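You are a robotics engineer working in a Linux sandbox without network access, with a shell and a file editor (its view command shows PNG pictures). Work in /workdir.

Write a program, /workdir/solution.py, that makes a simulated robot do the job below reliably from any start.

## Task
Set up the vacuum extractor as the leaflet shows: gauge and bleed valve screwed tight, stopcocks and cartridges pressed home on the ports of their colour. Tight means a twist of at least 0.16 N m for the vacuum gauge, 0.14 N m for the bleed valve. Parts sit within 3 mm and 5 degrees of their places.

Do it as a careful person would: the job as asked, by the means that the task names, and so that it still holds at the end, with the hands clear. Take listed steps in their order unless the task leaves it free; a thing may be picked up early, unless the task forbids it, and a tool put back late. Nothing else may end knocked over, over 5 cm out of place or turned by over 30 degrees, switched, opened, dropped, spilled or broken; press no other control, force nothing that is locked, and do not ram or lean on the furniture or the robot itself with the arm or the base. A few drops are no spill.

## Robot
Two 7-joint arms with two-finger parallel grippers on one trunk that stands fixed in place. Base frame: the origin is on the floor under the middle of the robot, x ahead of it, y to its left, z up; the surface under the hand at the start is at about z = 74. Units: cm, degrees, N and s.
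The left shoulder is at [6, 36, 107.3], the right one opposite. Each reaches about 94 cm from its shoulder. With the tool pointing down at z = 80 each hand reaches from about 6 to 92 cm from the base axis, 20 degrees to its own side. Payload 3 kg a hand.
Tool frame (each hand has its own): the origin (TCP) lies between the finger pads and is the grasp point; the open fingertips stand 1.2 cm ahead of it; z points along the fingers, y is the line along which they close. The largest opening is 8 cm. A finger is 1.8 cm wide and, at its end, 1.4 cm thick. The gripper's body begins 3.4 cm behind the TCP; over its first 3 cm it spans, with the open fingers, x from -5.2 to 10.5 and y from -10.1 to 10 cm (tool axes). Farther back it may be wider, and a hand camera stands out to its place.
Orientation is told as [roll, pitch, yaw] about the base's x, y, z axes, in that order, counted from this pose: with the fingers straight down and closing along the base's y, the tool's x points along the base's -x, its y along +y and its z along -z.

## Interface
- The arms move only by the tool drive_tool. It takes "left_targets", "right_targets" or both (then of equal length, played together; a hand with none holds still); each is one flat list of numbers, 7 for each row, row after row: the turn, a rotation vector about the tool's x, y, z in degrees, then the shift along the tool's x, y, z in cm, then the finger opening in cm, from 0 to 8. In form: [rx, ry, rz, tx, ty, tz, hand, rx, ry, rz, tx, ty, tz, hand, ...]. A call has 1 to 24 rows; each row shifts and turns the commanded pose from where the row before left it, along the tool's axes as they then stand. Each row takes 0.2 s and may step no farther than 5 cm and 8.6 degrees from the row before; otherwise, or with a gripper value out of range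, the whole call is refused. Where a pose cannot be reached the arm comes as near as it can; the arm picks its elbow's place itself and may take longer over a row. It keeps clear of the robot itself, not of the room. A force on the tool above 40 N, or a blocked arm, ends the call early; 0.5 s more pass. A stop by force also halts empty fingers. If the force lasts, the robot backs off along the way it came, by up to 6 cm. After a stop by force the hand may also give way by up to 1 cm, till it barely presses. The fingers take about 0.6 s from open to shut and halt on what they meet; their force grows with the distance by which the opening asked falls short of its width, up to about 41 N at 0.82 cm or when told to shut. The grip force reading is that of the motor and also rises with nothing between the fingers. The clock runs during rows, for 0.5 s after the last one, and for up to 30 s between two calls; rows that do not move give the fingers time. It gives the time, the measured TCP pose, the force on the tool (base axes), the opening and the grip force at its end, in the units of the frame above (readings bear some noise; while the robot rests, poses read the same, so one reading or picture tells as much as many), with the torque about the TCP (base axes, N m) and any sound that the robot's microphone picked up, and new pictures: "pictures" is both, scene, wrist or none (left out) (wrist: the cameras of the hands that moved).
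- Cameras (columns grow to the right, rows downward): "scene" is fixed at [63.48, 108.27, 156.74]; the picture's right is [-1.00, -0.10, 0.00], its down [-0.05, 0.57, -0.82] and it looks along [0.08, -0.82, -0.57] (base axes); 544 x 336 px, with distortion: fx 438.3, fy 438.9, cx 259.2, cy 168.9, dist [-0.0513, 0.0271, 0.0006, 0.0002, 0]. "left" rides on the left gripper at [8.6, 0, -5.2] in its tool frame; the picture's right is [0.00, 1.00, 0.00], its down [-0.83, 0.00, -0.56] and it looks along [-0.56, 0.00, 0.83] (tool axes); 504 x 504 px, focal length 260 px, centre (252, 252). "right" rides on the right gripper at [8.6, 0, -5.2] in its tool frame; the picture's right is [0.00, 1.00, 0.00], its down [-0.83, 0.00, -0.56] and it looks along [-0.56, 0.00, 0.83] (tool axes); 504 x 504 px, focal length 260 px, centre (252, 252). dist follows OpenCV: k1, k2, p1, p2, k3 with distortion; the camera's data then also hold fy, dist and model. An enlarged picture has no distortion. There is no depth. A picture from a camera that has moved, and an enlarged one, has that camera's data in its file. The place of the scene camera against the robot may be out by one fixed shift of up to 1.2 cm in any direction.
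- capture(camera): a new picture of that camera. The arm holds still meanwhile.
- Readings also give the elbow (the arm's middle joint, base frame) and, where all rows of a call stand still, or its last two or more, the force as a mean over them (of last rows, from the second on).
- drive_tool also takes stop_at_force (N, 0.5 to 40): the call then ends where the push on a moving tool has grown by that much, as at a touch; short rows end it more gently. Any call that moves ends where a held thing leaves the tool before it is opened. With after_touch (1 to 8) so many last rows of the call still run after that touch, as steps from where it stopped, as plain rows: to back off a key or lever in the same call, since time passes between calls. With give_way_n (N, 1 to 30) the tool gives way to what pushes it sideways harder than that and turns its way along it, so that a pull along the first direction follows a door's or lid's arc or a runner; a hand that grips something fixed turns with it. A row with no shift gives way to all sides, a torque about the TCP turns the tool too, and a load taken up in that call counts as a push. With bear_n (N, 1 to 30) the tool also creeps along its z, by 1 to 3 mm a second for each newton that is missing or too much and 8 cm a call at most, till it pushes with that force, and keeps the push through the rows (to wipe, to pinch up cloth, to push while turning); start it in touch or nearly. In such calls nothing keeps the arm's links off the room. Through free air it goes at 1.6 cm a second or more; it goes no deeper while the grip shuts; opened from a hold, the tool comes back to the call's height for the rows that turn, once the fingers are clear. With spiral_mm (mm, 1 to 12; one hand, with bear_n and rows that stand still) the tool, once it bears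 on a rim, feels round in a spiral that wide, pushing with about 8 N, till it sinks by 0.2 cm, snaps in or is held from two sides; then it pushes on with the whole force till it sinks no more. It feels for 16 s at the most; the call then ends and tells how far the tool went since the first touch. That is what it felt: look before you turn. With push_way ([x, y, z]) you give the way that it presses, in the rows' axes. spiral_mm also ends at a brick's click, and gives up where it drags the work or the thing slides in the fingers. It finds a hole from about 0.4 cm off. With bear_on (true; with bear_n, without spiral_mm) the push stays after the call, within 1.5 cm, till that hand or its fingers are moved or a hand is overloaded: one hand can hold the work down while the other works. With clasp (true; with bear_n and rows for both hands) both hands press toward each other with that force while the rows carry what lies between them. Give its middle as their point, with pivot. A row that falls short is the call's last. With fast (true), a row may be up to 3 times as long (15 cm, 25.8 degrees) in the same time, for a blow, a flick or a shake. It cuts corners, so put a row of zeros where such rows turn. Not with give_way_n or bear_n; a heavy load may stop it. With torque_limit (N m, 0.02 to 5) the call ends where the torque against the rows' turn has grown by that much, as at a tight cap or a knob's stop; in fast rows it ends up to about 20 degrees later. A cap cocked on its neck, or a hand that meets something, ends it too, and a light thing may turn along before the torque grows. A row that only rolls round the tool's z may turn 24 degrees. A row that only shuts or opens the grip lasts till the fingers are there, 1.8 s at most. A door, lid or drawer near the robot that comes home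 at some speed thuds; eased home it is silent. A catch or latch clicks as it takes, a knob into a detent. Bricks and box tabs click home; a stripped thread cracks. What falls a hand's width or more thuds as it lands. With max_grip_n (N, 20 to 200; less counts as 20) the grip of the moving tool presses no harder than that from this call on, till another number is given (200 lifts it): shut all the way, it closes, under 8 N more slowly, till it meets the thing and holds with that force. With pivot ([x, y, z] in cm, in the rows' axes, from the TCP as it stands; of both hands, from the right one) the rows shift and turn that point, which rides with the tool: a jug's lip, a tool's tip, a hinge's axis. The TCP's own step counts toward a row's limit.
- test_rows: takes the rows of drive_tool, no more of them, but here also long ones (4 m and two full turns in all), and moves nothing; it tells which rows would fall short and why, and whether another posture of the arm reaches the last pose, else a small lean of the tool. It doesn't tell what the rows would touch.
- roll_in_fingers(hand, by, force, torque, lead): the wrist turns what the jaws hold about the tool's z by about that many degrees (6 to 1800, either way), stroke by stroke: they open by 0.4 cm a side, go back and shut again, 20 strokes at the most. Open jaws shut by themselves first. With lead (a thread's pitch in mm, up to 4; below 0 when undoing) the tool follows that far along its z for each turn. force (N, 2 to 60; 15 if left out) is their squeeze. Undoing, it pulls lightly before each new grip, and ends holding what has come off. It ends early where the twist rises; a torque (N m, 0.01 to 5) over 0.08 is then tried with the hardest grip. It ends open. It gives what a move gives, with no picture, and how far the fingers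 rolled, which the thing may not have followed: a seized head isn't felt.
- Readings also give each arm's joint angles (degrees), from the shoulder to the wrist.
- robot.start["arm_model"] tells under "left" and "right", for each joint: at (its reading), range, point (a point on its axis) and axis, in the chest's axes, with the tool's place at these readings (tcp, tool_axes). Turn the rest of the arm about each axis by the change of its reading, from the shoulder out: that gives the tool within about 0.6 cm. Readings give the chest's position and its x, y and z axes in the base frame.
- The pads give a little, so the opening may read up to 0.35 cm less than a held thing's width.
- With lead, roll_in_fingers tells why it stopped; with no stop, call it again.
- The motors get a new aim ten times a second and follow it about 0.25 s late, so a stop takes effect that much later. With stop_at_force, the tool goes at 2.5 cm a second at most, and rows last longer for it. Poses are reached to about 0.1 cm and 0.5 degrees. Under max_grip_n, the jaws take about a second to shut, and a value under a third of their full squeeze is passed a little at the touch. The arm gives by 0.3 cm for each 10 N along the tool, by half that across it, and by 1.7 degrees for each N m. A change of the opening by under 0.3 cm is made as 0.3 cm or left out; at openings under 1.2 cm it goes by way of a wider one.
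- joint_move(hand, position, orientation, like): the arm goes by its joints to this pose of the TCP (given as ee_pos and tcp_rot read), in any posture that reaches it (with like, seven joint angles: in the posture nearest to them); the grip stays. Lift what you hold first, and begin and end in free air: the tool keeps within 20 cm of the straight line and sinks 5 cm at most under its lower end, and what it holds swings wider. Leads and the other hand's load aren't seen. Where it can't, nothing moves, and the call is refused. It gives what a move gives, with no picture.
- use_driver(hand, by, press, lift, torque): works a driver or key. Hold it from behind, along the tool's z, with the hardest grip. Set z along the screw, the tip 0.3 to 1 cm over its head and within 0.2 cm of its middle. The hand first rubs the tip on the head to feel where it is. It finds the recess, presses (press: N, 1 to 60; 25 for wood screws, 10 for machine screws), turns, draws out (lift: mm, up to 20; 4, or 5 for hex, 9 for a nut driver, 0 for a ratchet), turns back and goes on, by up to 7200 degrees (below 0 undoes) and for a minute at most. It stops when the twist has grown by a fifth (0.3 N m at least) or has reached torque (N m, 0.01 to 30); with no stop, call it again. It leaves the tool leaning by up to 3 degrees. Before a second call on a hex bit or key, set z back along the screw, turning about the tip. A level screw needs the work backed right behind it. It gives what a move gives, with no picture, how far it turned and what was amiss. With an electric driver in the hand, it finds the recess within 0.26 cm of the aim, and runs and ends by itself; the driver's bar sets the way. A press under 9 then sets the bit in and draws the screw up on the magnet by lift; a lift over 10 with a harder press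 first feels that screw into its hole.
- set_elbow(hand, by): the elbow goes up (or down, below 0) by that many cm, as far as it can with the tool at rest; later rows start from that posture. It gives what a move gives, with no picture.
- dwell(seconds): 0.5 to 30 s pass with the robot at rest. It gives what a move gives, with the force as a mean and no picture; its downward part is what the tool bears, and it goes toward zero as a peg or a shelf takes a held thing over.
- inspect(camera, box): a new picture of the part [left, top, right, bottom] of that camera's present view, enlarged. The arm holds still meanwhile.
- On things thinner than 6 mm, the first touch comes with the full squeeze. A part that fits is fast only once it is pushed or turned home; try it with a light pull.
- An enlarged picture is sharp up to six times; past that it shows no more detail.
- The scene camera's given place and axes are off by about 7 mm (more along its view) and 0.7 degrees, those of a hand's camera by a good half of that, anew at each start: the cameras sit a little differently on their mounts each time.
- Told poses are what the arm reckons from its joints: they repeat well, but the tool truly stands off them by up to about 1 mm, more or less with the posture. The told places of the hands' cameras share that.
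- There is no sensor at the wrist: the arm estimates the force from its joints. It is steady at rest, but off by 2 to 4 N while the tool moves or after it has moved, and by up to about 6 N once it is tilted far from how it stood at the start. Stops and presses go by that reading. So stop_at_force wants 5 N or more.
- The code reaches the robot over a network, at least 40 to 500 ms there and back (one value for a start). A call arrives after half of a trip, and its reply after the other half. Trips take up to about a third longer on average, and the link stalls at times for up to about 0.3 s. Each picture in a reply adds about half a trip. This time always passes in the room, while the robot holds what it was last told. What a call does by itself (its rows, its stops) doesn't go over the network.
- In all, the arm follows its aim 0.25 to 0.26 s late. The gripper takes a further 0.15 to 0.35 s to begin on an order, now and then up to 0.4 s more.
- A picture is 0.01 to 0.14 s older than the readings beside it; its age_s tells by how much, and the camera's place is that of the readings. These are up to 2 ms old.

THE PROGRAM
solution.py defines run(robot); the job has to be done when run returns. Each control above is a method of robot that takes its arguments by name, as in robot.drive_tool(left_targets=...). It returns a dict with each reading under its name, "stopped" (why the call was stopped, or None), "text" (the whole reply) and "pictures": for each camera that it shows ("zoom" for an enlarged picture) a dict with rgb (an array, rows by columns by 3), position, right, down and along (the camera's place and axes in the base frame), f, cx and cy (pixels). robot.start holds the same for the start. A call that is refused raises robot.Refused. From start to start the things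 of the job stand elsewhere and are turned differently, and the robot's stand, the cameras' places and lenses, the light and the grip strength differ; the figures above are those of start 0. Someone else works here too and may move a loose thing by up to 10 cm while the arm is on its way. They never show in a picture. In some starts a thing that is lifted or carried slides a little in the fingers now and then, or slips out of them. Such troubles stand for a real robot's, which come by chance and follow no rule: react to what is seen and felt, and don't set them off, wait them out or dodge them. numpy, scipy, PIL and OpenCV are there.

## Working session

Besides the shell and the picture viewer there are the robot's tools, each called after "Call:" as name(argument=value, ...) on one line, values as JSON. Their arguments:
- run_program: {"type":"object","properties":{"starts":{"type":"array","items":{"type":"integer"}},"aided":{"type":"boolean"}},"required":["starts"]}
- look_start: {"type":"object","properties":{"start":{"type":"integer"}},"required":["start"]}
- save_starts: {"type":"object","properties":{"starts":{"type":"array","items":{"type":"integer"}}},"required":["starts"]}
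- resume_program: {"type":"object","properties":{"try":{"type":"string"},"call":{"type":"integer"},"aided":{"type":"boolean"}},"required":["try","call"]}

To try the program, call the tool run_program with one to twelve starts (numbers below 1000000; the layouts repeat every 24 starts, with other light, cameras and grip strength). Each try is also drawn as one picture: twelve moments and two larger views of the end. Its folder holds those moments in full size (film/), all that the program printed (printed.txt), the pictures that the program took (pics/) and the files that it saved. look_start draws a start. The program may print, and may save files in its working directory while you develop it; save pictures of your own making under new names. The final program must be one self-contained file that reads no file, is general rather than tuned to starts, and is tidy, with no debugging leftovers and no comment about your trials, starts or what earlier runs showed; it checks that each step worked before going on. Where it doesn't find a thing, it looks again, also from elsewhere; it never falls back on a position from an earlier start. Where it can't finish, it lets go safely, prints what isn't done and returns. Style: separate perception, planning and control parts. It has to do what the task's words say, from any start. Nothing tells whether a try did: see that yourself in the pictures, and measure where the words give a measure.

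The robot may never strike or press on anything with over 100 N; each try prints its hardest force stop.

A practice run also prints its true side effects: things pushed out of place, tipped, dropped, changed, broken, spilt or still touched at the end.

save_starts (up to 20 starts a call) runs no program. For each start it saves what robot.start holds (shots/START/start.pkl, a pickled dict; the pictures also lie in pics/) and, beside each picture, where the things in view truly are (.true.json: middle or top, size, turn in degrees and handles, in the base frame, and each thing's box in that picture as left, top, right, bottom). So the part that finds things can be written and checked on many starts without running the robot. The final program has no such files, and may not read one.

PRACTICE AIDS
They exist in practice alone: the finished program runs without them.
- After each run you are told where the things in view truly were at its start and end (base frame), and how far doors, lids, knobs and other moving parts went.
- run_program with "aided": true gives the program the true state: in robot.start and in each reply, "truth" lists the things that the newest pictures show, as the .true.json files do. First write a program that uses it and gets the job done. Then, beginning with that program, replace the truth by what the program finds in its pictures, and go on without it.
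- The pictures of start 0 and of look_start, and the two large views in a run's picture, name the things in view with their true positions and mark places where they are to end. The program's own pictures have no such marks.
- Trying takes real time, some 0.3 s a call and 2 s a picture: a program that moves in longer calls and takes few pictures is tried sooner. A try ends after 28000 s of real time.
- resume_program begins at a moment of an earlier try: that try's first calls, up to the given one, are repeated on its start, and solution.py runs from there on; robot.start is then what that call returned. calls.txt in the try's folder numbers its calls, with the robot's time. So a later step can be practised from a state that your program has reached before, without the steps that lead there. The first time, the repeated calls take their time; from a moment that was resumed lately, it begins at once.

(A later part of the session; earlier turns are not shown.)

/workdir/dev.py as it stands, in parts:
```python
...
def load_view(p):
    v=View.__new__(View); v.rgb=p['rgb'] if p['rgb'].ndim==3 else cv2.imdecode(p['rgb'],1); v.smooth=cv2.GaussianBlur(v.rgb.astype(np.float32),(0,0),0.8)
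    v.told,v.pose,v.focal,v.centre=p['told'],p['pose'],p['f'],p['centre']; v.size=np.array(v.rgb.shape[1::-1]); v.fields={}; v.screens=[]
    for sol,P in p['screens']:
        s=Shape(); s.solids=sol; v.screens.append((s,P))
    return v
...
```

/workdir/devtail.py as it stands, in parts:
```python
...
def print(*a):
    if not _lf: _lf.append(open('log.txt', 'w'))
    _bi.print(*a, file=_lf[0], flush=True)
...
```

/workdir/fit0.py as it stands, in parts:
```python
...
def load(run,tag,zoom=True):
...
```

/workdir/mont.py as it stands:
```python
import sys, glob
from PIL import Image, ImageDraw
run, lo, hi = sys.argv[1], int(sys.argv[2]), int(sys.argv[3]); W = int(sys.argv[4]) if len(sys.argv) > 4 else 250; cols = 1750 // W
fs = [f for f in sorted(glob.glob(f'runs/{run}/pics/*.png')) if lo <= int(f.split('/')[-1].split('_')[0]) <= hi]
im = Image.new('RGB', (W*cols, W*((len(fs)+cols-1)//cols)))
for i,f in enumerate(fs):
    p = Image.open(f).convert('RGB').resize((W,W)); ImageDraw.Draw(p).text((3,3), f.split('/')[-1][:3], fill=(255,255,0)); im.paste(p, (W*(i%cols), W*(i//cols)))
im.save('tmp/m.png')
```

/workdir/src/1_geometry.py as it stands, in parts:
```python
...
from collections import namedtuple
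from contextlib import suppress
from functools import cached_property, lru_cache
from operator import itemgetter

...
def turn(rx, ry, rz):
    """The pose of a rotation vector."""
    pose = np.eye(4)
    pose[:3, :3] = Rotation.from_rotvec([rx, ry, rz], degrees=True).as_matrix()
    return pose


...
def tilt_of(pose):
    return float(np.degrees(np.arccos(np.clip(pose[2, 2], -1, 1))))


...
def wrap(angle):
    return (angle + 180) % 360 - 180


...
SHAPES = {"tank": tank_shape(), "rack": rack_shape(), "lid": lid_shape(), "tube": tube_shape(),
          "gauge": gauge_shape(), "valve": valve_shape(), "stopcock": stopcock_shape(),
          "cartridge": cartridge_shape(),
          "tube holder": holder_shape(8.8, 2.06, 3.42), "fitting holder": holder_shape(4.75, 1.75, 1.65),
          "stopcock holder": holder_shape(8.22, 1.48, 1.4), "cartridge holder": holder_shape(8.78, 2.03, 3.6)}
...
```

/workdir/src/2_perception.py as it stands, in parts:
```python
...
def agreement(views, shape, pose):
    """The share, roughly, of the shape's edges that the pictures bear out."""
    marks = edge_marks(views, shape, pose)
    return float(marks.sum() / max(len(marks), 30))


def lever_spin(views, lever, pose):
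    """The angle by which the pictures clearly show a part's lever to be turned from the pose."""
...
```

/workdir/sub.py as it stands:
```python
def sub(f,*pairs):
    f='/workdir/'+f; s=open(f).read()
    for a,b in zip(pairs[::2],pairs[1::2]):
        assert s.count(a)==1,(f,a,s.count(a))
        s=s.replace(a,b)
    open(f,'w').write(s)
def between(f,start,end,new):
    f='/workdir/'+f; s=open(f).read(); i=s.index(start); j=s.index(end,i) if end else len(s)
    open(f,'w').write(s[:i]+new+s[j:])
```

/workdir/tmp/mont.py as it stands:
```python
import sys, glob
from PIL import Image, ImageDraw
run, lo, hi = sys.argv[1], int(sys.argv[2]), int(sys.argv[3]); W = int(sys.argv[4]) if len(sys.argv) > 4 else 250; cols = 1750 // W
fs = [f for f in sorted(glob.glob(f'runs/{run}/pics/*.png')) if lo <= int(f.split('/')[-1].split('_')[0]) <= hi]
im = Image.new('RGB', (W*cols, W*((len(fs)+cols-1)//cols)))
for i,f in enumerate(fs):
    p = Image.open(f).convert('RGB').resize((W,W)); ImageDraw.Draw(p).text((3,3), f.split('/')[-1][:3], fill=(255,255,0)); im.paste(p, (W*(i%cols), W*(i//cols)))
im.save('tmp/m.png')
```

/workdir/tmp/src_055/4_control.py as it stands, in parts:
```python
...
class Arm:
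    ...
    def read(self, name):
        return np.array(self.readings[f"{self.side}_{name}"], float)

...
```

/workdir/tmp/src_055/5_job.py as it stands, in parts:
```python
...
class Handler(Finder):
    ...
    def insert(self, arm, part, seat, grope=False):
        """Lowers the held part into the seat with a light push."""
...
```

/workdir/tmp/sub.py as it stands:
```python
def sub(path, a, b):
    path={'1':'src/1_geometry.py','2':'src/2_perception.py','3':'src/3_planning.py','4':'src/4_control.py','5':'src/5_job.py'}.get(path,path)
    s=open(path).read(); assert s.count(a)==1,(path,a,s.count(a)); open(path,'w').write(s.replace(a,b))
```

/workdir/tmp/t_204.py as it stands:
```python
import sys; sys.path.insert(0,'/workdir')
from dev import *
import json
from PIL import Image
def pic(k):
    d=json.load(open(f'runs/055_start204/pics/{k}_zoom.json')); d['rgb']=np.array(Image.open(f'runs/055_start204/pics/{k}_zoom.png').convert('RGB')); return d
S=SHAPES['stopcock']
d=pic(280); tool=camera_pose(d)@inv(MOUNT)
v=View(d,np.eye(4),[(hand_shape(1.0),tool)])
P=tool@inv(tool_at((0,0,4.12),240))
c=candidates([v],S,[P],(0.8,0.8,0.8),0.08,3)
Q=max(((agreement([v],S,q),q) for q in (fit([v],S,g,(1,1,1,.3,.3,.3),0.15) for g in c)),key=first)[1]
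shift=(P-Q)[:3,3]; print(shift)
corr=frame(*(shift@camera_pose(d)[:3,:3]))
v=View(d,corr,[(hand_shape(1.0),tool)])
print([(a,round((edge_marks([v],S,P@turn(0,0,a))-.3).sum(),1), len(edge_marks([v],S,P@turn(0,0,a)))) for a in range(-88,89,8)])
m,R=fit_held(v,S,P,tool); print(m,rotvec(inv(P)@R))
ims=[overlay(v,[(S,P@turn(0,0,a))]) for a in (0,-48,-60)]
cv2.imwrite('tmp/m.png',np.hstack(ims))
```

View /workdir/tmp/m.png

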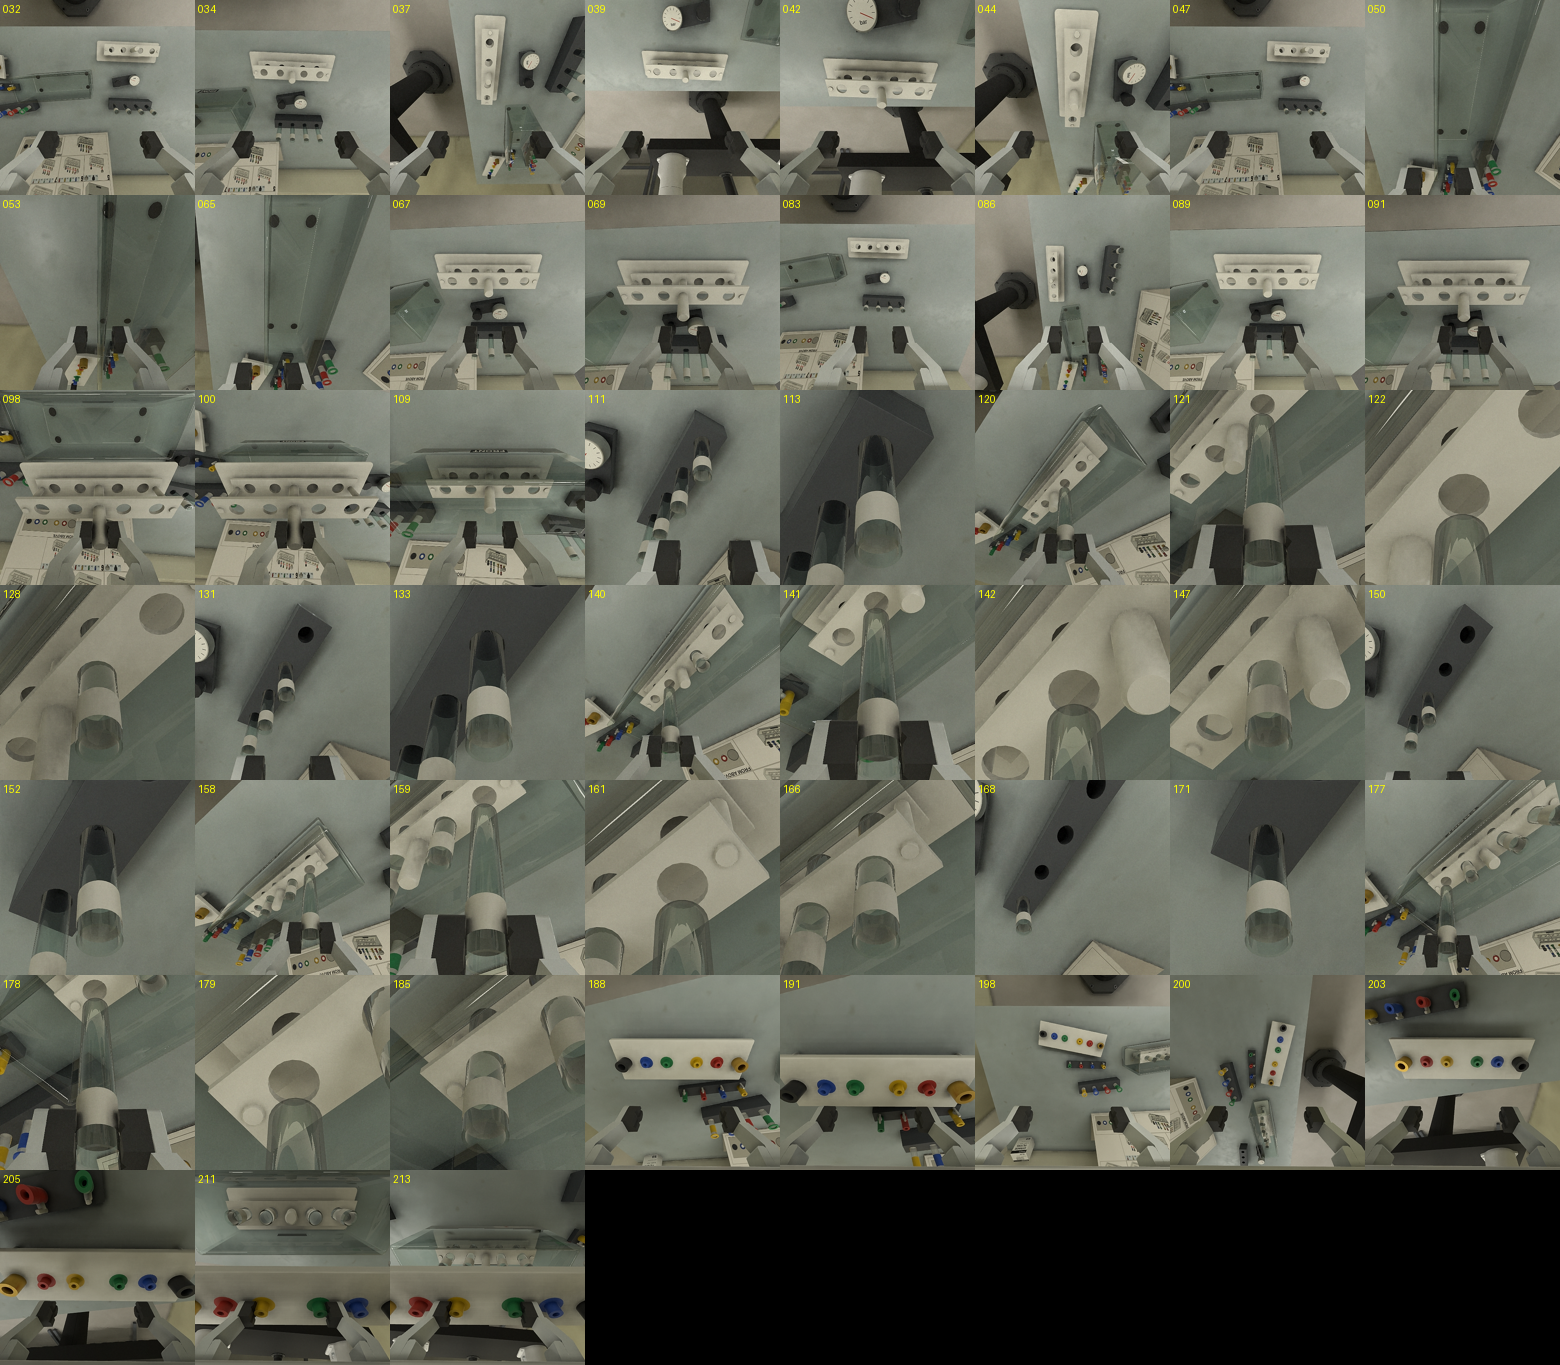

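```bash
cd /workdir && python - <<'E'
exec(open('tmp/sub.py').read())
sub('1','from contextlib import suppress\n','from contextlib import suppress\nfrom copy import deepcopy\n')
E
cat > tmp/t_spin7.py <<'E'
import sys; sys.path.insert(0,'/workdir')
from dev import *
S=SHAPES['stopcock']
n=0; bad=[]
for f in sorted(glob.glob('runs/04[34]*/log.pkl')):
    L=pickle.load(open(f,'rb'))
    for i,p in enumerate(L[:-1]):
        if p['tag'].startswith(('settle','perched')) and 'stopcock' in p['tag'] and L[i+1]['tag']==p['tag'] and np.allclose(L[i+1]['poses'][0],p['poses'][0]):
            VV=[load_view(p),load_view(L[i+1])]; P=p['poses'][0]
            m=agreement(VV,S,P)
            if m<0.5: continue
            r=[round(wrap(a+lever_spin(VV,S.lever,P@turn(0,0,a)))) for a in (0,20,-45,180)]
            print(f[5:17],i,p['tag'][:7],'%.2f'%m,round(tilt_of(P)),r)
E
timeout 300 python tmp/t_spin7.py; python tmp/t_204.py | tail -1
```

```text
043_start177 95 settle  0.59 94 [0, 0, -1, 0]
043_start177 100 settle  0.58 92 [0, 0, -1, 0]
043_start177 107 perched 0.80 0 [0, 0, -1, 0]
043_start181 93 settle  0.52 90 [0, 0, 3, 0]
043_start181 100 settle  0.52 91 [0, 0, 3, 0]
043_start181 110 settle  0.54 87 [0, 0, -1, 0]
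043_start181 115 settle  0.55 89 [0, 0, -1, 0]
043_start181 120 settle  0.50 90 [0, 0, -1, 0]
043_start181 125 settle  0.54 89 [0, 0, -1, 0]
043_start181 130 settle  0.53 88 [0, 0, -1, 0]
043_start181 135 settle  0.53 90 [0, 0, -1, 0]
043_start181 140 settle  0.51 89 [0, 0, -1, 0]
043_start181 145 settle  0.52 91 [0, 0, -1, 0]
043_start181 150 settle  0.51 90 [0, 0, -1, 0]
043_start181 155 settle  0.52 90 [0, 0, -1, 0]
043_start181 160 settle  0.51 91 [0, 0, -1, 0]
043_start181 165 settle  0.51 90 [0, 0, -1, 0]
043_start181 170 settle  0.54 89 [0, 0, -1, 0]
043_start181 175 settle  0.53 90 [0, 0, -1, 0]
043_start181 180 settle  0.54 89 [0, 0, -1, 0]
043_start181 185 settle  0.52 86 [0, 0, -1, 0]
043_start181 190 settle  0.53 86 [0, 0, -1, 0]
043_start181 195 settle  0.51 90 [0, 0, -1, 0]
043_start181 200 settle  0.51 90 [0, 0, -1, 0]
043_start181 210 settle  0.53 90 [0, 0, -1, 0]
043_start181 215 settle  0.54 89 [0, 0, -1, 0]
043_start181 220 settle  0.53 90 [0, 0, -1, 0]
043_start181 225 settle  0.51 90 [0, 0, -1, 0]
043_start181 230 settle  0.56 86 [0, 0, -1, 0]
043_start181 239 perched 0.72 0 [0, 0, -1, 0]
043_start184 65 settle  0.56 90 [0, 0, -1, 0]
043_start184 70 settle  0.57 91 [0, 0, -1, 0]
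043_start184 75 settle  0.53 90 [0, 0, -1, 0]
043_start184 84 perched 0.77 0 [0, 0, -1, 0]
043_start187 95 perched 0.66 0 [0, 0, -1, 0]
044_start181 33 settle  0.51 89 [0, 0, -1, 0]
044_start181 45 perched 0.77 0 [0, 0, -1, 0]
044_start181 53 settle  0.54 90 [0, 0, -1, 0]
044_start181 58 settle  0.53 90 [0, 0, -1, 0]
044_start181 67 perched 0.75 0 [0, 0, -1, 0]
044_start181 93 perched 0.66 0 [0, 0, -1, 0]
044_start181 104 perched 0.65 0 [0, 0, -1, 0]
044_start189 21 perched 0.63 1 [0, 0, -1, 0]
044_start189 32 perched 0.77 0 [0, 0, -1, 0]
044_start189 60 settle  0.53 93 [0, 0, -1, 0]
044_start189 74 perched 0.69 0 [0, 0, -1, 0]
044_start190 25 settle  0.57 85 [0, 0, -1, 0]
044_start190 30 settle  0.51 90 [0, 0, -1, 0]
044_start190 37 perched 0.73 1 [0, 0, -1, 0]
044_start190 48 perched 0.74 1 [0, 0, -1, 0]
044_start190 73 settle  0.55 91 [0, 0, -1, 0]
044_start190 84 perched 0.71 0 [0, 0, -1, 0]
044_start191 21 perched 0.78 0 [0, 0, -1, 0]
044_start191 32 perched 0.81 0 [0, 0, -1, 0]
044_start191 43 perched 0.71 0 [0, 0, -1, 0]
0.8702679132624501 [ 0.60509135 -0.19781717 -0.07365963]
```

```bash
cd /workdir && cat src/[1-5]_*.py > solution.py && awk 'length>120' src/*.py | wc -l && python -c "import solution; print('ok')" && cp solution.py tmp/final_056.py
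```

```text
0
ok
```

Call:
run_program(starts=[204,216,217,218,219,220,221,222,223,224,225,226], aided=false)

```text
start 204: the program ran to its end; ended at 875 s after 353 calls; force stops 0; side effects: none; picture: runs/056_start204/film.png
truly, at the start (base frame, cm): extractor tank middle [77.8, 9.3, 79.8], turned -98.0 degrees; collection rack middle [63.8, 29.7, 79.0], turned -95.0 degrees; collection tube middle [88.4, 40.0, 79.3], turned -103.0 degrees; collection tube middle [87.3, 35.6, 79.3], turned -103.0 degrees; collection tube middle [86.3, 31.3, 79.3], turned -103.0 degrees; collection tube middle [85.3, 26.9, 79.3], turned -103.0 degrees; extractor lid middle [59.4, -23.8, 76.6], turned -96.0 degrees; vacuum gauge middle [76.8, 36.1, 76.5], turned -91.0 degrees; bleed valve middle [76.7, 30.1, 76.4], turned -91.0 degrees; red stopcock middle [69.2, -24.3, 76.3], turned -94.0 degrees; yellow stopcock middle [69.9, -15.3, 76.3], turned -94.0 degrees; green stopcock middle [68.9, -28.8, 76.3], turned -94.0 degrees; blue stopcock middle [69.6, -19.8, 76.3], turned -94.0 degrees; red extraction cartridge middle [81.1, -17.1, 78.2], turned -70.0 degrees; yellow extraction cartridge middle [84.1, -25.5, 78.2], turned -70.0 degrees; green extraction cartridge middle [79.6, -12.8, 78.2], turned -70.0 degrees
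truly, at the end (base frame, cm): extractor tank middle [65.9, 3.1, 79.8], turned -110.0 degrees; collection rack middle [66.0, 3.0, 80.0], turned -110.0 degrees; collection tube middle [66.9, 5.6, 80.2], turned -100.0 degrees; collection tube middle [65.0, 0.4, 80.2], turned -70.0 degrees; collection tube middle [68.2, 9.2, 80.2], turned -80.0 degrees; collection tube middle [63.7, -3.3, 80.2], turned -110.0 degrees; extractor lid middle [66.0, 3.1, 85.9], turned -110.0 degrees; vacuum gauge middle [69.5, 12.9, 89.4], turned -110.0 degrees; bleed valve middle [62.5, -6.7, 89.3], turned -90.0 degrees; red stopcock middle [67.9, 9.4, 88.7], turned -109.0 degrees; yellow stopcock middle [66.6, 5.8, 88.7], turned -110.0 degrees; green stopcock middle [64.7, 0.6, 88.7], turned -109.0 degrees; blue stopcock middle [63.4, -3.0, 88.7], turned -109.0 degrees; red extraction cartridge middle [68.3, 9.3, 93.2], turned -40.0 degrees; yellow extraction cartridge middle [67.0, 5.7, 93.2], turned -70.0 degrees; green extraction cartridge middle [65.0, 0.4, 93.2], turned -70.0 degrees

start 216: the program ran to its end; ended at 971 s after 357 calls; force stops 0; side effects: none; picture: runs/056_start216/film.png
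truly, at the start (base frame, cm): extractor tank middle [70.6, 3.4, 79.8], turned -91.0 degrees; collection rack middle [58.7, 30.0, 79.0], turned -90.0 degrees; collection tube middle [85.8, 34.3, 79.3], turned -120.0 degrees; collection tube middle [83.5, 30.4, 79.3], turned -120.0 degrees; collection tube middle [81.2, 26.5, 79.3], turned -120.0 degrees; collection tube middle [79.0, 22.6, 79.3], turned -120.0 degrees; extractor lid middle [63.3, -29.2, 76.6], turned -83.0 degrees; vacuum gauge middle [68.9, 35.7, 76.5], turned -78.0 degrees; bleed valve middle [70.2, 29.9, 76.4], turned -78.0 degrees; red stopcock middle [74.2, -26.9, 76.3], turned -90.0 degrees; yellow stopcock middle [74.2, -17.9, 76.3], turned -90.0 degrees; green stopcock middle [74.2, -31.4, 76.3], turned -90.0 degrees; blue stopcock middle [74.2, -22.4, 76.3], turned -90.0 degrees; red extraction cartridge middle [83.2, -18.5, 78.2], turned -80.0 degrees; yellow extraction cartridge middle [84.8, -27.3, 78.2], turned -80.0 degrees; green extraction cartridge middle [82.4, -14.1, 78.2], turned -80.0 degrees
truly, at the end (base frame, cm): extractor tank middle [68.9, 2.0, 79.8], turned -90.0 degrees; collection rack middle [69.0, 2.0, 80.0], turned -90.0 degrees; collection tube middle [69.0, 4.7, 80.2], turned -101.0 degrees; collection tube middle [69.0, -0.8, 80.2], turned -100.0 degrees; collection tube middle [69.1, 8.6, 80.2], turned -90.0 degrees; collection tube middle [68.9, -4.7, 80.2], turned -101.0 degrees; extractor lid middle [69.0, 2.0, 85.9], turned -90.0 degrees; vacuum gauge middle [69.0, 12.4, 89.4], turned -91.0 degrees; bleed valve middle [69.0, -8.4, 89.3], turned -70.0 degrees; red stopcock middle [68.6, 8.6, 88.7], turned -90.0 degrees; yellow stopcock middle [68.6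, 4.8, 88.7], turned -91.0 degrees; green stopcock middle [68.6, -0.8, 88.7], turned -90.0 degrees; blue stopcock middle [68.6, -4.6, 88.7], turned -90.0 degrees; red extraction cartridge middle [69.0, 8.6, 93.2], turned -81.0 degrees; yellow extraction cartridge middle [69.0, 4.8, 93.3], turned -100.0 degrees; green extraction cartridge middle [69.0, -0.8, 93.2], turned -170.0 degrees

start 217: the program ran to its end; ended at 1141 s after 372 calls; force stops 0; side effects: vm tap green on the floor; picture: runs/056_start217/film.png
truly, at the start (base frame, cm): extractor tank middle [78.9, 7.4, 79.8], turned -98.0 degrees; collection rack middle [60.9, 24.0, 79.0], turned -87.0 degrees; collection tube middle [81.1, 39.4, 79.3], turned -58.0 degrees; collection tube middle [83.5, 35.6, 79.3], turned -58.0 degrees; collection tube middle [85.8, 31.7, 79.3], turned -58.0 degrees; collection tube middle [88.2, 27.9, 79.3], turned -58.0 degrees; extractor lid middle [58.5, -18.9, 76.6], turned -89.0 degrees; vacuum gauge middle [69.3, 25.7, 76.5], turned -95.0 degrees; bleed valve middle [68.7, 19.7, 76.4], turned -95.0 degrees; red stopcock middle [72.9, -17.5, 76.3], turned -66.0 degrees; yellow stopcock middle [69.2, -9.3, 76.3], turned -66.0 degrees; green stopcock middle [74.8, -21.6, 76.3], turned -66.0 degrees; blue stopcock middle [71.1, -13.4, 76.3], turned -66.0 degrees; red extraction cartridge middle [83.7, -19.6, 78.2], turned -81.0 degrees; yellow extraction cartridge middle [85.1, -28.5, 78.2], turned -81.0 degrees; green extraction cartridge middle [82.9, -15.2, 78.2], turned -81.0 degrees
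truly, at the end (base frame, cm): extractor tank middle [59.7, 7.9, 79.8], turned -80.0 degrees; collection rack middle [59.8, 7.9, 80.0], turned -80.0 degrees; collection tube middle [59.4, 10.7, 80.2], turned -52.0 degrees; collection tube middle [60.3, 5.1, 80.2], turned -40.0 degrees; collection tube middle [58.6, 14.3, 80.2], turned -29.0 degrees; collection tube middle [61.0, 1.4, 80.2], turned -29.0 degrees; extractor lid middle [59.8, 7.9, 85.9], turned -80.0 degrees; vacuum gauge middle [58.0, 18.2, 89.4], turned -80.0 degrees; bleed valve middle [61.5, -2.3, 89.3], turned -20.0 degrees; red stopcock middle [58.2, 14.3, 88.7], turned -80.0 degrees; yellow stopcock middle [58.9, 10.6, 88.7], turned -79.0 degrees; green stopcock middle [32.8, 5.1, 0.5], turned -98.0 degrees; blue stopcock middle [71.1, -13.4, 76.3], turned -66.0 degrees; red extraction cartridge middle [83.7, -19.6, 78.2], turned -81.0 degrees; yellow extraction cartridge middle [85.1, -28.5, 78.2], turned -81.0 degrees; green extraction cartridge middle [82.9, -15.2, 78.2], turned -81.0 degrees
the green stopcock slipped in the fingers
the green stopcock slipped in the fingers
the green stopcock is not to be found; not done: the stopcocks, the cartridges

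start 218: the program ran to its end; ended at 900 s after 361 calls; force stops 0; side effects: none; picture: runs/056_start218/film.png
truly, at the start (base frame, cm): extractor tank middle [76.0, 5.0, 79.8], turned -115.0 degrees; collection rack middle [60.4, 33.6, 79.0], turned -76.0 degrees; collection tube middle [80.1, 40.6, 79.3], turned -75.0 degrees; collection tube middle [81.2, 36.2, 79.3], turned -75.0 degrees; collection tube middle [82.3, 31.9, 79.3], turned -75.0 degrees; collection tube middle [83.5, 27.5, 79.3], turned -75.0 degrees; extractor lid middle [64.5, -24.3, 76.6], turned -94.0 degrees; vacuum gauge middle [70.1, 28.2, 76.5], turned -86.0 degrees; bleed valve middle [70.6, 22.2, 76.4], turned -86.0 degrees; red stopcock middle [74.6, -20.0, 76.3], turned -93.0 degrees; yellow stopcock middle [75.1, -11.0, 76.3], turned -93.0 degrees; green stopcock middle [74.4, -24.5, 76.3], turned -93.0 degrees; blue stopcock middle [74.9, -15.5, 76.3], turned -93.0 degrees; red extraction cartridge middle [84.1, -16.7, 78.2], turned -68.0 degrees; yellow extraction cartridge middle [87.5, -25.1, 78.2], turned -68.0 degrees; green extraction cartridge middle [82.3, -12.6, 78.2], turned -68.0 degrees
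truly, at the end (base frame, cm): extractor tank middle [63.8, 4.9, 79.8], turned -110.0 degrees; collection rack middle [63.9, 4.8, 80.0], turned -110.0 degrees; collection tube middle [64.8, 7.5, 80.2], turned -90.0 degrees; collection tube middle [63.0, 2.1, 80.2], turned -90.0 degrees; collection tube middle [66.2, 11.0, 80.2], turned -81.0 degrees; collection tube middle [61.7, -1.5, 80.2], turned -81.0 degrees; extractor lid middle [63.8, 4.9, 85.9], turned -110.0 degrees; vacuum gauge middle [67.4, 14.6, 89.4], turned -110.0 degrees; bleed valve middle [60.3, -4.9, 89.3], turned -60.0 degrees; red stopcock middle [65.7, 11.2, 88.7], turned -109.0 degrees; yellow stopcock middle [64.4, 7.6, 88.7], turned -111.0 degrees; green stopcock middle [62.5, 2.4, 88.7], turned -110.0 degrees; blue stopcock middle [61.2, -1.2, 88.7], turned -109.0 degrees; red extraction cartridge middle [66.1, 11.1, 93.3], turned -70.0 degrees; yellow extraction cartridge middle [64.8, 7.5, 93.2], turned 0.0 degrees; green extraction cartridge middle [62.9, 2.2, 93.3], turned 170.0 degrees
the tank is not in its place

start 219: the program ran to its end; ended at 881 s after 355 calls; force stops 0; side effects: none; picture: runs/056_start219/film.png
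truly, at the start (base frame, cm): extractor tank middle [74.7, 7.0, 79.8], turned -58.0 degrees; collection rack middle [61.7, 39.4, 79.0], turned -92.0 degrees; collection tube middle [85.0, 39.9, 79.3], turned -95.0 degrees; collection tube middle [84.6, 35.4, 79.3], turned -95.0 degrees; collection tube middle [84.1, 30.9, 79.3], turned -95.0 degrees; collection tube middle [83.7, 26.4, 79.3], turned -95.0 degrees; extractor lid middle [59.0, -20.7, 76.6], turned -94.0 degrees; vacuum gauge middle [70.7, 31.5, 76.5], turned -68.0 degrees; bleed valve middle [72.9, 25.9, 76.4], turned -68.0 degrees; red stopcock middle [72.8, -17.6, 76.3], turned -102.0 degrees; yellow stopcock middle [74.6, -8.8, 76.3], turned -102.0 degrees; green stopcock middle [71.8, -22.0, 76.3], turned -102.0 degrees; blue stopcock middle [73.7, -13.2, 76.3], turned -102.0 degrees; red extraction cartridge middle [81.4, -18.3, 78.2], turned -82.0 degrees; yellow extraction cartridge middle [82.6, -27.2, 78.2], turned -82.0 degrees; green extraction cartridge middle [80.8, -13.8, 78.2], turned -82.0 degrees
truly, at the end (base frame, cm): extractor tank middle [64.9, 10.0, 79.8], turned -70.0 degrees; collection rack middle [65.0, 10.0, 80.0], turned -70.0 degrees; collection tube middle [64.0, 12.6, 80.2], turned -81.0 degrees; collection tube middle [65.9, 7.4, 80.2], turned -37.0 degrees; collection tube middle [62.6, 16.1, 80.2], turned -60.0 degrees; collection tube middle [67.2, 3.7, 80.2], turned -60.0 degrees; extractor lid middle [64.8, 10.0, 85.9], turned -70.0 degrees; vacuum gauge middle [61.3, 19.8, 89.4], turned -71.0 degrees; bleed valve middle [68.3, 0.2, 89.3], turned -30.0 degrees; red stopcock middle [62.2, 16.1, 88.7], turned -71.0 degrees; yellow stopcock middle [63.5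, 12.5, 88.7], turned -70.0 degrees; green stopcock middle [65.4, 7.2, 88.7], turned -71.0 degrees; blue stopcock middle [66.7, 3.6, 88.7], turned -70.0 degrees; red extraction cartridge middle [62.6, 16.2, 93.3], turned -31.0 degrees; yellow extraction cartridge middle [63.8, 12.6, 93.2], turned -60.0 degrees; green extraction cartridge middle [65.7, 7.4, 93.3], turned -80.0 degrees

start 220: the program ran to its end; ended at 1324 s after 367 calls; force stops 0; side effects: none; picture: runs/056_start220/film.png
truly, at the start (base frame, cm): extractor tank middle [78.1, 3.1, 79.8], turned -73.0 degrees; collection rack middle [59.2, 29.4, 79.0], turned -85.0 degrees; collection tube middle [84.1, 36.0, 79.3], turned -95.0 degrees; collection tube middle [83.7, 31.6, 79.3], turned -95.0 degrees; collection tube middle [83.3, 27.1, 79.3], turned -95.0 degrees; collection tube middle [82.9, 22.6, 79.3], turned -95.0 degrees; extractor lid middle [59.4, -25.9, 76.6], turned -85.0 degrees; vacuum gauge middle [70.4, 34.5, 76.5], turned -107.0 degrees; bleed valve middle [68.7, 28.7, 76.4], turned -107.0 degrees; red stopcock middle [70.6, -27.8, 76.3], turned -90.0 degrees; yellow stopcock middle [70.7, -18.8, 76.3], turned -90.0 degrees; green stopcock middle [70.6, -32.3, 76.3], turned -90.0 degrees; blue stopcock middle [70.7, -23.3, 76.3], turned -90.0 degrees; red extraction cartridge middle [81.7, -23.7, 78.2], turned -63.0 degrees; yellow extraction cartridge middle [85.8, -31.7, 78.2], turned -63.0 degrees; green extraction cartridge middle [79.7, -19.7, 78.2], turned -63.0 degrees
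truly, at the end (base frame, cm): extractor tank middle [67.9, 3.1, 79.8], turned -80.0 degrees; collection rack middle [68.0, 3.0, 80.0], turned -80.0 degrees; collection tube middle [68.6, 0.2, 80.2], turned -80.0 degrees; collection tube middle [66.8, 9.5, 80.2], turned -70.0 degrees; collection tube middle [69.2, -3.5, 80.2], turned -70.0 degrees; extractor lid middle [67.8, 3.1, 85.9], turned -80.0 degrees; vacuum gauge middle [66.1, 13.4, 89.4], turned -81.0 degrees; bleed valve middle [69.6, -7.1, 89.3], turned -110.0 degrees; red stopcock middle [68.3, 7.9, 87.2], turned 120.0 degrees; yellow stopcock middle [70.7, -18.8, 76.3], turned -90.0 degrees; green stopcock middle [70.6, -32.3, 76.3], turned -90.0 degrees; blue stopcock middle [70.7, -23.3, 76.3], turned -90.0 degrees; red extraction cartridge middle [81.7, -23.7, 78.2], turned -63.0 degrees; yellow extraction cartridge middle [85.8, -31.7, 78.2], turned -63.0 degrees; green extraction cartridge middle [79.7, -19.7, 78.2], turned -63.0 degrees; blue extraction cartridge middle [83.7, -27.7, 78.2], turned -63.0 degrees
the red stopcock slipped in the fingers
the red stopcock lies where no hand can take it
the red stopcock lies where no hand can take it
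the red stopcock lies where no hand can take it
the red stopcock lies where no hand can take it
the red stopcock lies where no hand can take it
the red stopcock lies where no hand can take it
the red stopcock lies where no hand can take it
the red stopcock lies where no hand can take it
the red stopcock lies where no hand can take it
the red stopcock could not be fitted; not done: the stopcocks, the cartridges

start 221: the program ran to its end; ended at 959 s after 353 calls; force stops 0; side effects: none; picture: runs/056_start221/film.png
truly, at the start (base frame, cm): extractor tank middle [75.8, 5.1, 79.8], turned -62.0 degrees; collection rack middle [59.5, 25.7, 79.0], turned -89.0 degrees; collection tube middle [80.2, 37.6, 79.3], turned -82.0 degrees; collection tube middle [80.9, 33.2, 79.3], turned -82.0 degrees; collection tube middle [81.5, 28.7, 79.3], turned -82.0 degrees; collection tube middle [82.1, 24.2, 79.3], turned -82.0 degrees; extractor lid middle [63.9, -23.8, 76.6], turned -82.0 degrees; vacuum gauge middle [73.9, 37.3, 76.5], turned -97.0 degrees; bleed valve middle [73.2, 31.4, 76.4], turned -97.0 degrees; red stopcock middle [75.6, -22.3, 76.3], turned -99.0 degrees; yellow stopcock middle [77.1, -13.4, 76.3], turned -99.0 degrees; green stopcock middle [74.9, -26.7, 76.3], turned -99.0 degrees; blue stopcock middle [76.3, -17.9, 76.3], turned -99.0 degrees; red extraction cartridge middle [85.1, -16.0, 78.2], turned -100.0 degrees; yellow extraction cartridge middle [83.6, -24.8, 78.2], turned -100.0 degrees; green extraction cartridge middle [85.9, -11.5, 78.2], turned -100.0 degrees
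truly, at the end (base frame, cm): extractor tank middle [65.5, 4.2, 79.8], turned -110.0 degrees; collection rack middle [65.5, 4.2, 80.0], turned -111.0 degrees; collection tube middle [66.5, 6.9, 80.2], turned -91.0 degrees; collection tube middle [64.5, 1.7, 80.2], turned -91.0 degrees; collection tube middle [67.9, 10.4, 80.2], turned -81.0 degrees; collection tube middle [63.1, -1.9, 80.2], turned -81.0 degrees; extractor lid middle [65.5, 4.2, 85.9], turned -110.0 degrees; vacuum gauge middle [69.1, 13.9, 89.4], turned -110.0 degrees; bleed valve middle [61.9, -5.6, 89.3], turned -100.0 degrees; red stopcock middle [67.4, 10.5, 88.7], turned -110.0 degrees; yellow stopcock middle [66.1, 6.9, 88.7], turned -111.0 degrees; green stopcock middle [64.1, 1.7, 88.7], turned -111.0 degrees; blue stopcock middle [62.8, -1.9, 88.7], turned -110.0 degrees; red extraction cartridge middle [67.7, 10.4, 93.2], turned -91.0 degrees; yellow extraction cartridge middle [66.4, 6.8, 93.3], turned -100.0 degrees; green extraction cartridge middle [64.5, 1.5, 93.2], turned 159.0 degrees

start 222: the program ran to its end; ended at 872 s after 356 calls; force stops 0; side effects: none; picture: runs/056_start222/film.png
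truly, at the start (base frame, cm): extractor tank middle [76.0, 6.8, 79.8], turned -103.0 degrees; collection rack middle [59.4, 33.3, 79.0], turned -84.0 degrees; collection tube middle [86.0, 42.9, 79.3], turned -95.0 degrees; collection tube middle [85.6, 38.5, 79.3], turned -95.0 degrees; collection tube middle [85.3, 34.0, 79.3], turned -95.0 degrees; collection tube middle [84.9, 29.5, 79.3], turned -95.0 degrees; extractor lid middle [58.9, -22.3, 76.6], turned -93.0 degrees; vacuum gauge middle [72.3, 29.2, 76.5], turned -92.0 degrees; bleed valve middle [72.1, 23.2, 76.4], turned -92.0 degrees; red stopcock middle [74.9, -26.8, 76.3], turned -86.0 degrees; yellow stopcock middle [74.2, -17.9, 76.3], turned -86.0 degrees; green stopcock middle [75.2, -31.3, 76.3], turned -86.0 degrees; blue stopcock middle [74.5, -22.4, 76.3], turned -86.0 degrees; red extraction cartridge middle [86.8, -16.5, 78.2], turned -107.0 degrees; yellow extraction cartridge middle [84.2, -25.1, 78.2], turned -107.0 degrees; green extraction cartridge middle [88.1, -12.2, 78.2], turned -107.0 degrees
truly, at the end (base frame, cm): extractor tank middle [67.9, 5.1, 79.8], turned -80.0 degrees; collection rack middle [68.0, 5.0, 80.0], turned -80.0 degrees; collection tube middle [67.5, 7.7, 80.2], turned -59.0 degrees; collection tube middle [68.4, 2.2, 80.2], turned -80.0 degrees; collection tube middle [66.8, 11.5, 80.2], turned -90.0 degrees; collection tube middle [69.2, -1.4, 80.2], turned -90.0 degrees; extractor lid middle [67.9, 5.1, 85.9], turned -80.0 degrees; vacuum gauge middle [66.0, 15.3, 89.4], turned -79.0 degrees; bleed valve middle [69.7, -5.2, 89.3], turned -79.0 degrees; red stopcock middle [66.3, 11.5, 88.7], turned -79.0 degrees; yellow stopcock middle [67.0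, 7.7, 88.7], turned -79.0 degrees; green stopcock middle [68.0, 2.2, 88.7], turned -80.0 degrees; blue stopcock middle [68.7, -1.5, 88.7], turned -79.0 degrees; red extraction cartridge middle [66.7, 11.6, 93.3], turned -80.0 degrees; yellow extraction cartridge middle [67.4, 7.8, 93.4], turned -90.0 degrees; green extraction cartridge middle [68.4, 2.3, 93.2], turned 170.0 degrees

start 223: the program ran to its end; ended at 873 s after 353 calls; force stops 0; side effects: none; picture: runs/056_start223/film.png
truly, at the start (base frame, cm): extractor tank middle [70.0, 5.6, 79.8], turned -66.0 degrees; collection rack middle [66.4, 33.0, 79.0], turned -90.0 degrees; collection tube middle [86.3, 34.1, 79.3], turned -93.0 degrees; collection tube middle [86.1, 29.6, 79.3], turned -93.0 degrees; collection tube middle [85.9, 25.1, 79.3], turned -93.0 degrees; collection tube middle [85.6, 20.6, 79.3], turned -93.0 degrees; extractor lid middle [60.4, -23.7, 76.6], turned -94.0 degrees; vacuum gauge middle [74.4, 31.1, 76.5], turned -63.0 degrees; bleed valve middle [77.1, 25.7, 76.4], turned -63.0 degrees; red stopcock middle [74.3, -23.4, 76.3], turned -64.0 degrees; yellow stopcock middle [70.4, -15.3, 76.3], turned -64.0 degrees; green stopcock middle [76.3, -27.5, 76.3], turned -64.0 degrees; blue stopcock middle [72.4, -19.3, 76.3], turned -64.0 degrees; red extraction cartridge middle [82.4, -19.6, 78.2], turned -91.0 degrees; yellow extraction cartridge middle [82.2, -28.6, 78.2], turned -91.0 degrees; green extraction cartridge middle [82.4, -15.1, 78.2], turned -91.0 degrees
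truly, at the end (base frame, cm): extractor tank middle [68.0, 5.2, 79.8], turned -70.0 degrees; collection rack middle [68.1, 5.1, 80.0], turned -70.0 degrees; collection tube middle [67.1, 7.7, 80.2], turned -20.0 degrees; collection tube middle [68.9, 2.5, 80.2], turned -121.0 degrees; collection tube middle [65.8, 11.3, 80.2], turned -30.0 degrees; collection tube middle [70.3, -1.1, 80.2], turned -20.0 degrees; extractor lid middle [68.1, 5.2, 85.9], turned -70.0 degrees; vacuum gauge middle [64.5, 15.0, 89.4], turned -71.0 degrees; bleed valve middle [71.6, -4.6, 89.3], turned -75.0 degrees; red stopcock middle [65.5, 11.3, 88.7], turned -70.0 degrees; yellow stopcock middle [66.7, 7.7, 88.7], turned -70.0 degrees; green stopcock middle [68.6, 2.4, 88.7], turned -70.0 degrees; blue stopcock middle [69.9, -1.1, 88.7], turned -70.0 degrees; red extraction cartridge middle [65.8, 11.4, 93.3], turned -70.0 degrees; yellow extraction cartridge middle [67.1, 7.8, 93.3], turned -70.0 degrees; green extraction cartridge middle [69.0, 2.6, 93.2], turned -140.0 degrees

start 224: the program ran to its end; ended at 816 s after 352 calls; force stops 0; side effects: none; picture: runs/056_start224/film.png
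truly, at the start (base frame, cm): extractor tank middle [76.8, 2.2, 79.8], turned -73.0 degrees; collection rack middle [60.1, 36.4, 79.0], turned -99.0 degrees; collection tube middle [84.9, 41.5, 79.3], turned -98.0 degrees; collection tube middle [84.3, 37.0, 79.3], turned -98.0 degrees; collection tube middle [83.7, 32.6, 79.3], turned -98.0 degrees; collection tube middle [83.1, 28.1, 79.3], turned -98.0 degrees; extractor lid middle [63.0, -28.0, 76.6], turned -98.0 degrees; vacuum gauge middle [70.7, 35.8, 76.5], turned -65.0 degrees; bleed valve middle [73.2, 30.3, 76.4], turned -65.0 degrees; red stopcock middle [73.8, -27.4, 76.3], turned -85.0 degrees; yellow stopcock middle [72.9, -18.5, 76.3], turned -85.0 degrees; green stopcock middle [74.2, -31.9, 76.3], turned -85.0 degrees; blue stopcock middle [73.4, -22.9, 76.3], turned -85.0 degrees; red extraction cartridge middle [82.2, -20.0, 78.2], turned -69.0 degrees; yellow extraction cartridge middle [85.3, -28.5, 78.2], turned -69.0 degrees; green extraction cartridge middle [80.6, -15.8, 78.2], turned -69.0 degrees
truly, at the end (base frame, cm): extractor tank middle [69.0, 2.1, 79.8], turned -90.0 degrees; collection rack middle [68.9, 2.0, 80.0], turned -90.0 degrees; collection tube middle [68.8, 4.8, 80.2], turned -101.0 degrees; collection tube middle [68.8, -0.7, 80.2], turned -89.0 degrees; collection tube middle [68.8, 8.7, 80.2], turned -80.0 degrees; collection tube middle [68.9, -4.5, 80.2], turned -80.0 degrees; extractor lid middle [69.0, 2.0, 85.9], turned -90.0 degrees; vacuum gauge middle [69.0, 12.4, 89.4], turned -92.0 degrees; bleed valve middle [68.9, -8.4, 89.3], turned -61.0 degrees; red stopcock middle [68.6, 8.6, 88.7], turned -90.0 degrees; yellow stopcock middle [68.6, 4.8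, 88.7], turned -90.0 degrees; green stopcock middle [68.6, -0.8, 88.7], turned -91.0 degrees; blue stopcock middle [68.6, -4.6, 88.7], turned -90.0 degrees; red extraction cartridge middle [69.0, 8.6, 93.3], turned -31.0 degrees; yellow extraction cartridge middle [69.0, 4.8, 93.2], turned -100.0 degrees; green extraction cartridge middle [69.0, -0.8, 93.2], turned -90.0 degrees

start 225: the program ran to its end; ended at 886 s after 353 calls; force stops 0; side effects: none; picture: runs/056_start225/film.png
truly, at the start (base frame, cm): extractor tank middle [71.8, 8.3, 79.8], turned -118.0 degrees; collection rack middle [58.9, 35.3, 79.0], turned -90.0 degrees; collection tube middle [83.0, 44.2, 79.3], turned -105.0 degrees; collection tube middle [81.8, 39.8, 79.3], turned -105.0 degrees; collection tube middle [80.7, 35.5, 79.3], turned -105.0 degrees; collection tube middle [79.5, 31.1, 79.3], turned -105.0 degrees; extractor lid middle [58.1, -25.1, 76.6], turned -92.0 degrees; vacuum gauge middle [68.2, 34.0, 76.5], turned -99.0 degrees; bleed valve middle [67.3, 28.1, 76.4], turned -99.0 degrees; red stopcock middle [71.1, -22.2, 76.3], turned -93.0 degrees; yellow stopcock middle [71.6, -13.2, 76.3], turned -93.0 degrees; green stopcock middle [70.9, -26.7, 76.3], turned -93.0 degrees; blue stopcock middle [71.3, -17.7, 76.3], turned -93.0 degrees; red extraction cartridge middle [80.0, -14.1, 78.2], turned -72.0 degrees; yellow extraction cartridge middle [82.8, -22.7, 78.2], turned -72.0 degrees; green extraction cartridge middle [78.6, -9.9, 78.2], turned -72.0 degrees
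truly, at the end (base frame, cm): extractor tank middle [68.0, 4.9, 79.8], turned -80.0 degrees; collection rack middle [68.1, 4.9, 80.0], turned -80.0 degrees; collection tube middle [67.6, 7.7, 80.2], turned -91.0 degrees; collection tube middle [68.5, 2.2, 80.2], turned -91.0 degrees; collection tube middle [67.0, 11.5, 80.2], turned -80.0 degrees; collection tube middle [69.2, -1.5, 80.2], turned -80.0 degrees; extractor lid middle [68.1, 4.9, 85.9], turned -80.0 degrees; vacuum gauge middle [66.3, 15.1, 89.4], turned -80.0 degrees; bleed valve middle [69.9, -5.4, 89.3], turned -99.0 degrees; red stopcock middle [66.6, 11.3, 88.7], turned -79.0 degrees; yellow stopcock middle [67.2, 7.6, 88.7], turned -79.0 degrees; green stopcock middle [68.2, 2.1, 88.7], turned -81.0 degrees; blue stopcock middle [68.8, -1.7, 88.7], turned -79.0 degrees; red extraction cartridge middle [67.0, 11.4, 93.2], turned -31.0 degrees; yellow extraction cartridge middle [67.6, 7.6, 93.2], turned -70.0 degrees; green extraction cartridge middle [68.6, 2.1, 93.4], turned -110.0 degrees

start 226: the program ran to its end; ended at 818 s after 352 calls; force stops 0; side effects: none; picture: runs/056_start226/film.png
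truly, at the start (base frame, cm): extractor tank middle [78.1, 6.3, 79.8], turned -74.0 degrees; collection rack middle [58.5, 34.5, 79.0], turned -92.0 degrees; collection tube middle [85.3, 42.3, 79.3], turned -112.0 degrees; collection tube middle [83.6, 38.1, 79.3], turned -112.0 degrees; collection tube middle [81.9, 34.0, 79.3], turned -112.0 degrees; collection tube middle [80.2, 29.8, 79.3], turned -112.0 degrees; extractor lid middle [59.0, -12.4, 76.6], turned -88.0 degrees; vacuum gauge middle [69.8, 35.3, 76.5], turned -111.0 degrees; bleed valve middle [67.6, 29.7, 76.4], turned -111.0 degrees; red stopcock middle [72.1, -20.0, 76.3], turned -70.0 degrees; yellow stopcock middle [69.1, -11.5, 76.3], turned -70.0 degrees; green stopcock middle [73.6, -24.3, 76.3], turned -70.0 degrees; blue stopcock middle [70.6, -15.8, 76.3], turned -70.0 degrees; red extraction cartridge middle [83.7, -23.2, 78.2], turned -69.0 degrees; yellow extraction cartridge middle [86.9, -31.6, 78.2], turned -69.0 degrees; green extraction cartridge middle [82.1, -19.0, 78.2], turned -69.0 degrees
truly, at the end (base frame, cm): extractor tank middle [66.8, 7.9, 79.8], turned -70.0 degrees; collection rack middle [66.9, 7.8, 80.0], turned -69.0 degrees; collection tube middle [65.9, 10.5, 80.2], turned -89.0 degrees; collection tube middle [67.8, 5.2, 80.2], turned -79.0 degrees; collection tube middle [64.4, 14.0, 80.2], turned -70.0 degrees; collection tube middle [69.1, 1.7, 80.2], turned -70.0 degrees; extractor lid middle [66.7, 7.9, 85.9], turned -70.0 degrees; vacuum gauge middle [63.1, 17.6, 89.4], turned -70.0 degrees; bleed valve middle [70.3, -1.9, 89.3], turned -110.0 degrees; red stopcock middle [64.1, 13.9, 88.7], turned -69.0 degrees; yellow stopcock middle [65.4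, 10.3, 88.7], turned -69.0 degrees; green stopcock middle [67.3, 5.1, 88.7], turned -70.0 degrees; blue stopcock middle [68.6, 1.5, 88.7], turned -69.0 degrees; red extraction cartridge middle [64.4, 14.0, 93.4], turned -50.0 degrees; yellow extraction cartridge middle [65.7, 10.5, 93.2], turned -70.0 degrees; green extraction cartridge middle [67.7, 5.2, 93.3], turned -69.0 degrees
```

```bash
cd /workdir; ls runs/056_start217/pics | grep png | tail -45 | tr '\n' ' '; python mont.py 056_start217 290 420 250; cp tmp/m.png tmp/m217.png;  ls runs/056_start220/pics | grep png | tail -52 | tr '\n' ' '; python mont.py 056_start220 250 300 290
```

```text
266_zoom.png 268_zoom.png 274_zoom.png 275_zoom.png 276_zoom.png 284_zoom.png 286_zoom.png 288_zoom.png 299_zoom.png 303_zoom.png 306_zoom.png 308_zoom.png 311_zoom.png 314_zoom.png 316_zoom.png 320_zoom.png 323_zoom.png 325_zoom.png 328_zoom.png 330_zoom.png 334_zoom.png 339_zoom.png 349_zoom.png 352_zoom.png 355_zoom.png 359_zoom.png 364_zoom.png 372_zoom.png 375_zoom.png 378_zoom.png 380_zoom.png 383_zoom.png 386_zoom.png 388_zoom.png 390_zoom.png 393_zoom.png 395_zoom.png 398_zoom.png 400_zoom.png 403_zoom.png 406_zoom.png 410_zoom.png 413_zoom.png 418_zoom.png 420_zoom.png 264_zoom.png 267_zoom.png 270_zoom.png 272_zoom.png 276_zoom.png 279_zoom.png 282_zoom.png 284_zoom.png 287_zoom.png 291_zoom.png 294_zoom.png 298_zoom.png 301_zoom.png 303_zoom.png 306_zoom.png 309_zoom.png 313_zoom.png 316_zoom.png 319_zoom.png 321_zoom.png 324_zoom.png 327_zoom.png 331_zoom.png 334_zoom.png 337_zoom.png 339_zoom.png 342_zoom.png 345_zoom.png 349_zoom.png 352_zoom.png 355_zoom.png 357_zoom.png 360_zoom.png 362_zoom.png 366_zoom.png 369_zoom.png 372_zoom.png 374_zoom.png 377_zoom.png 380_zoom.png 384_zoom.png 387_zoom.png 390_zoom.png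 392_zoom.png 395_zoom.png 398_zoom.png 402_zoom.png 405_zoom.png 408_zoom.png 410_zoom.png 413_zoom.png 416_zoom.png 
```

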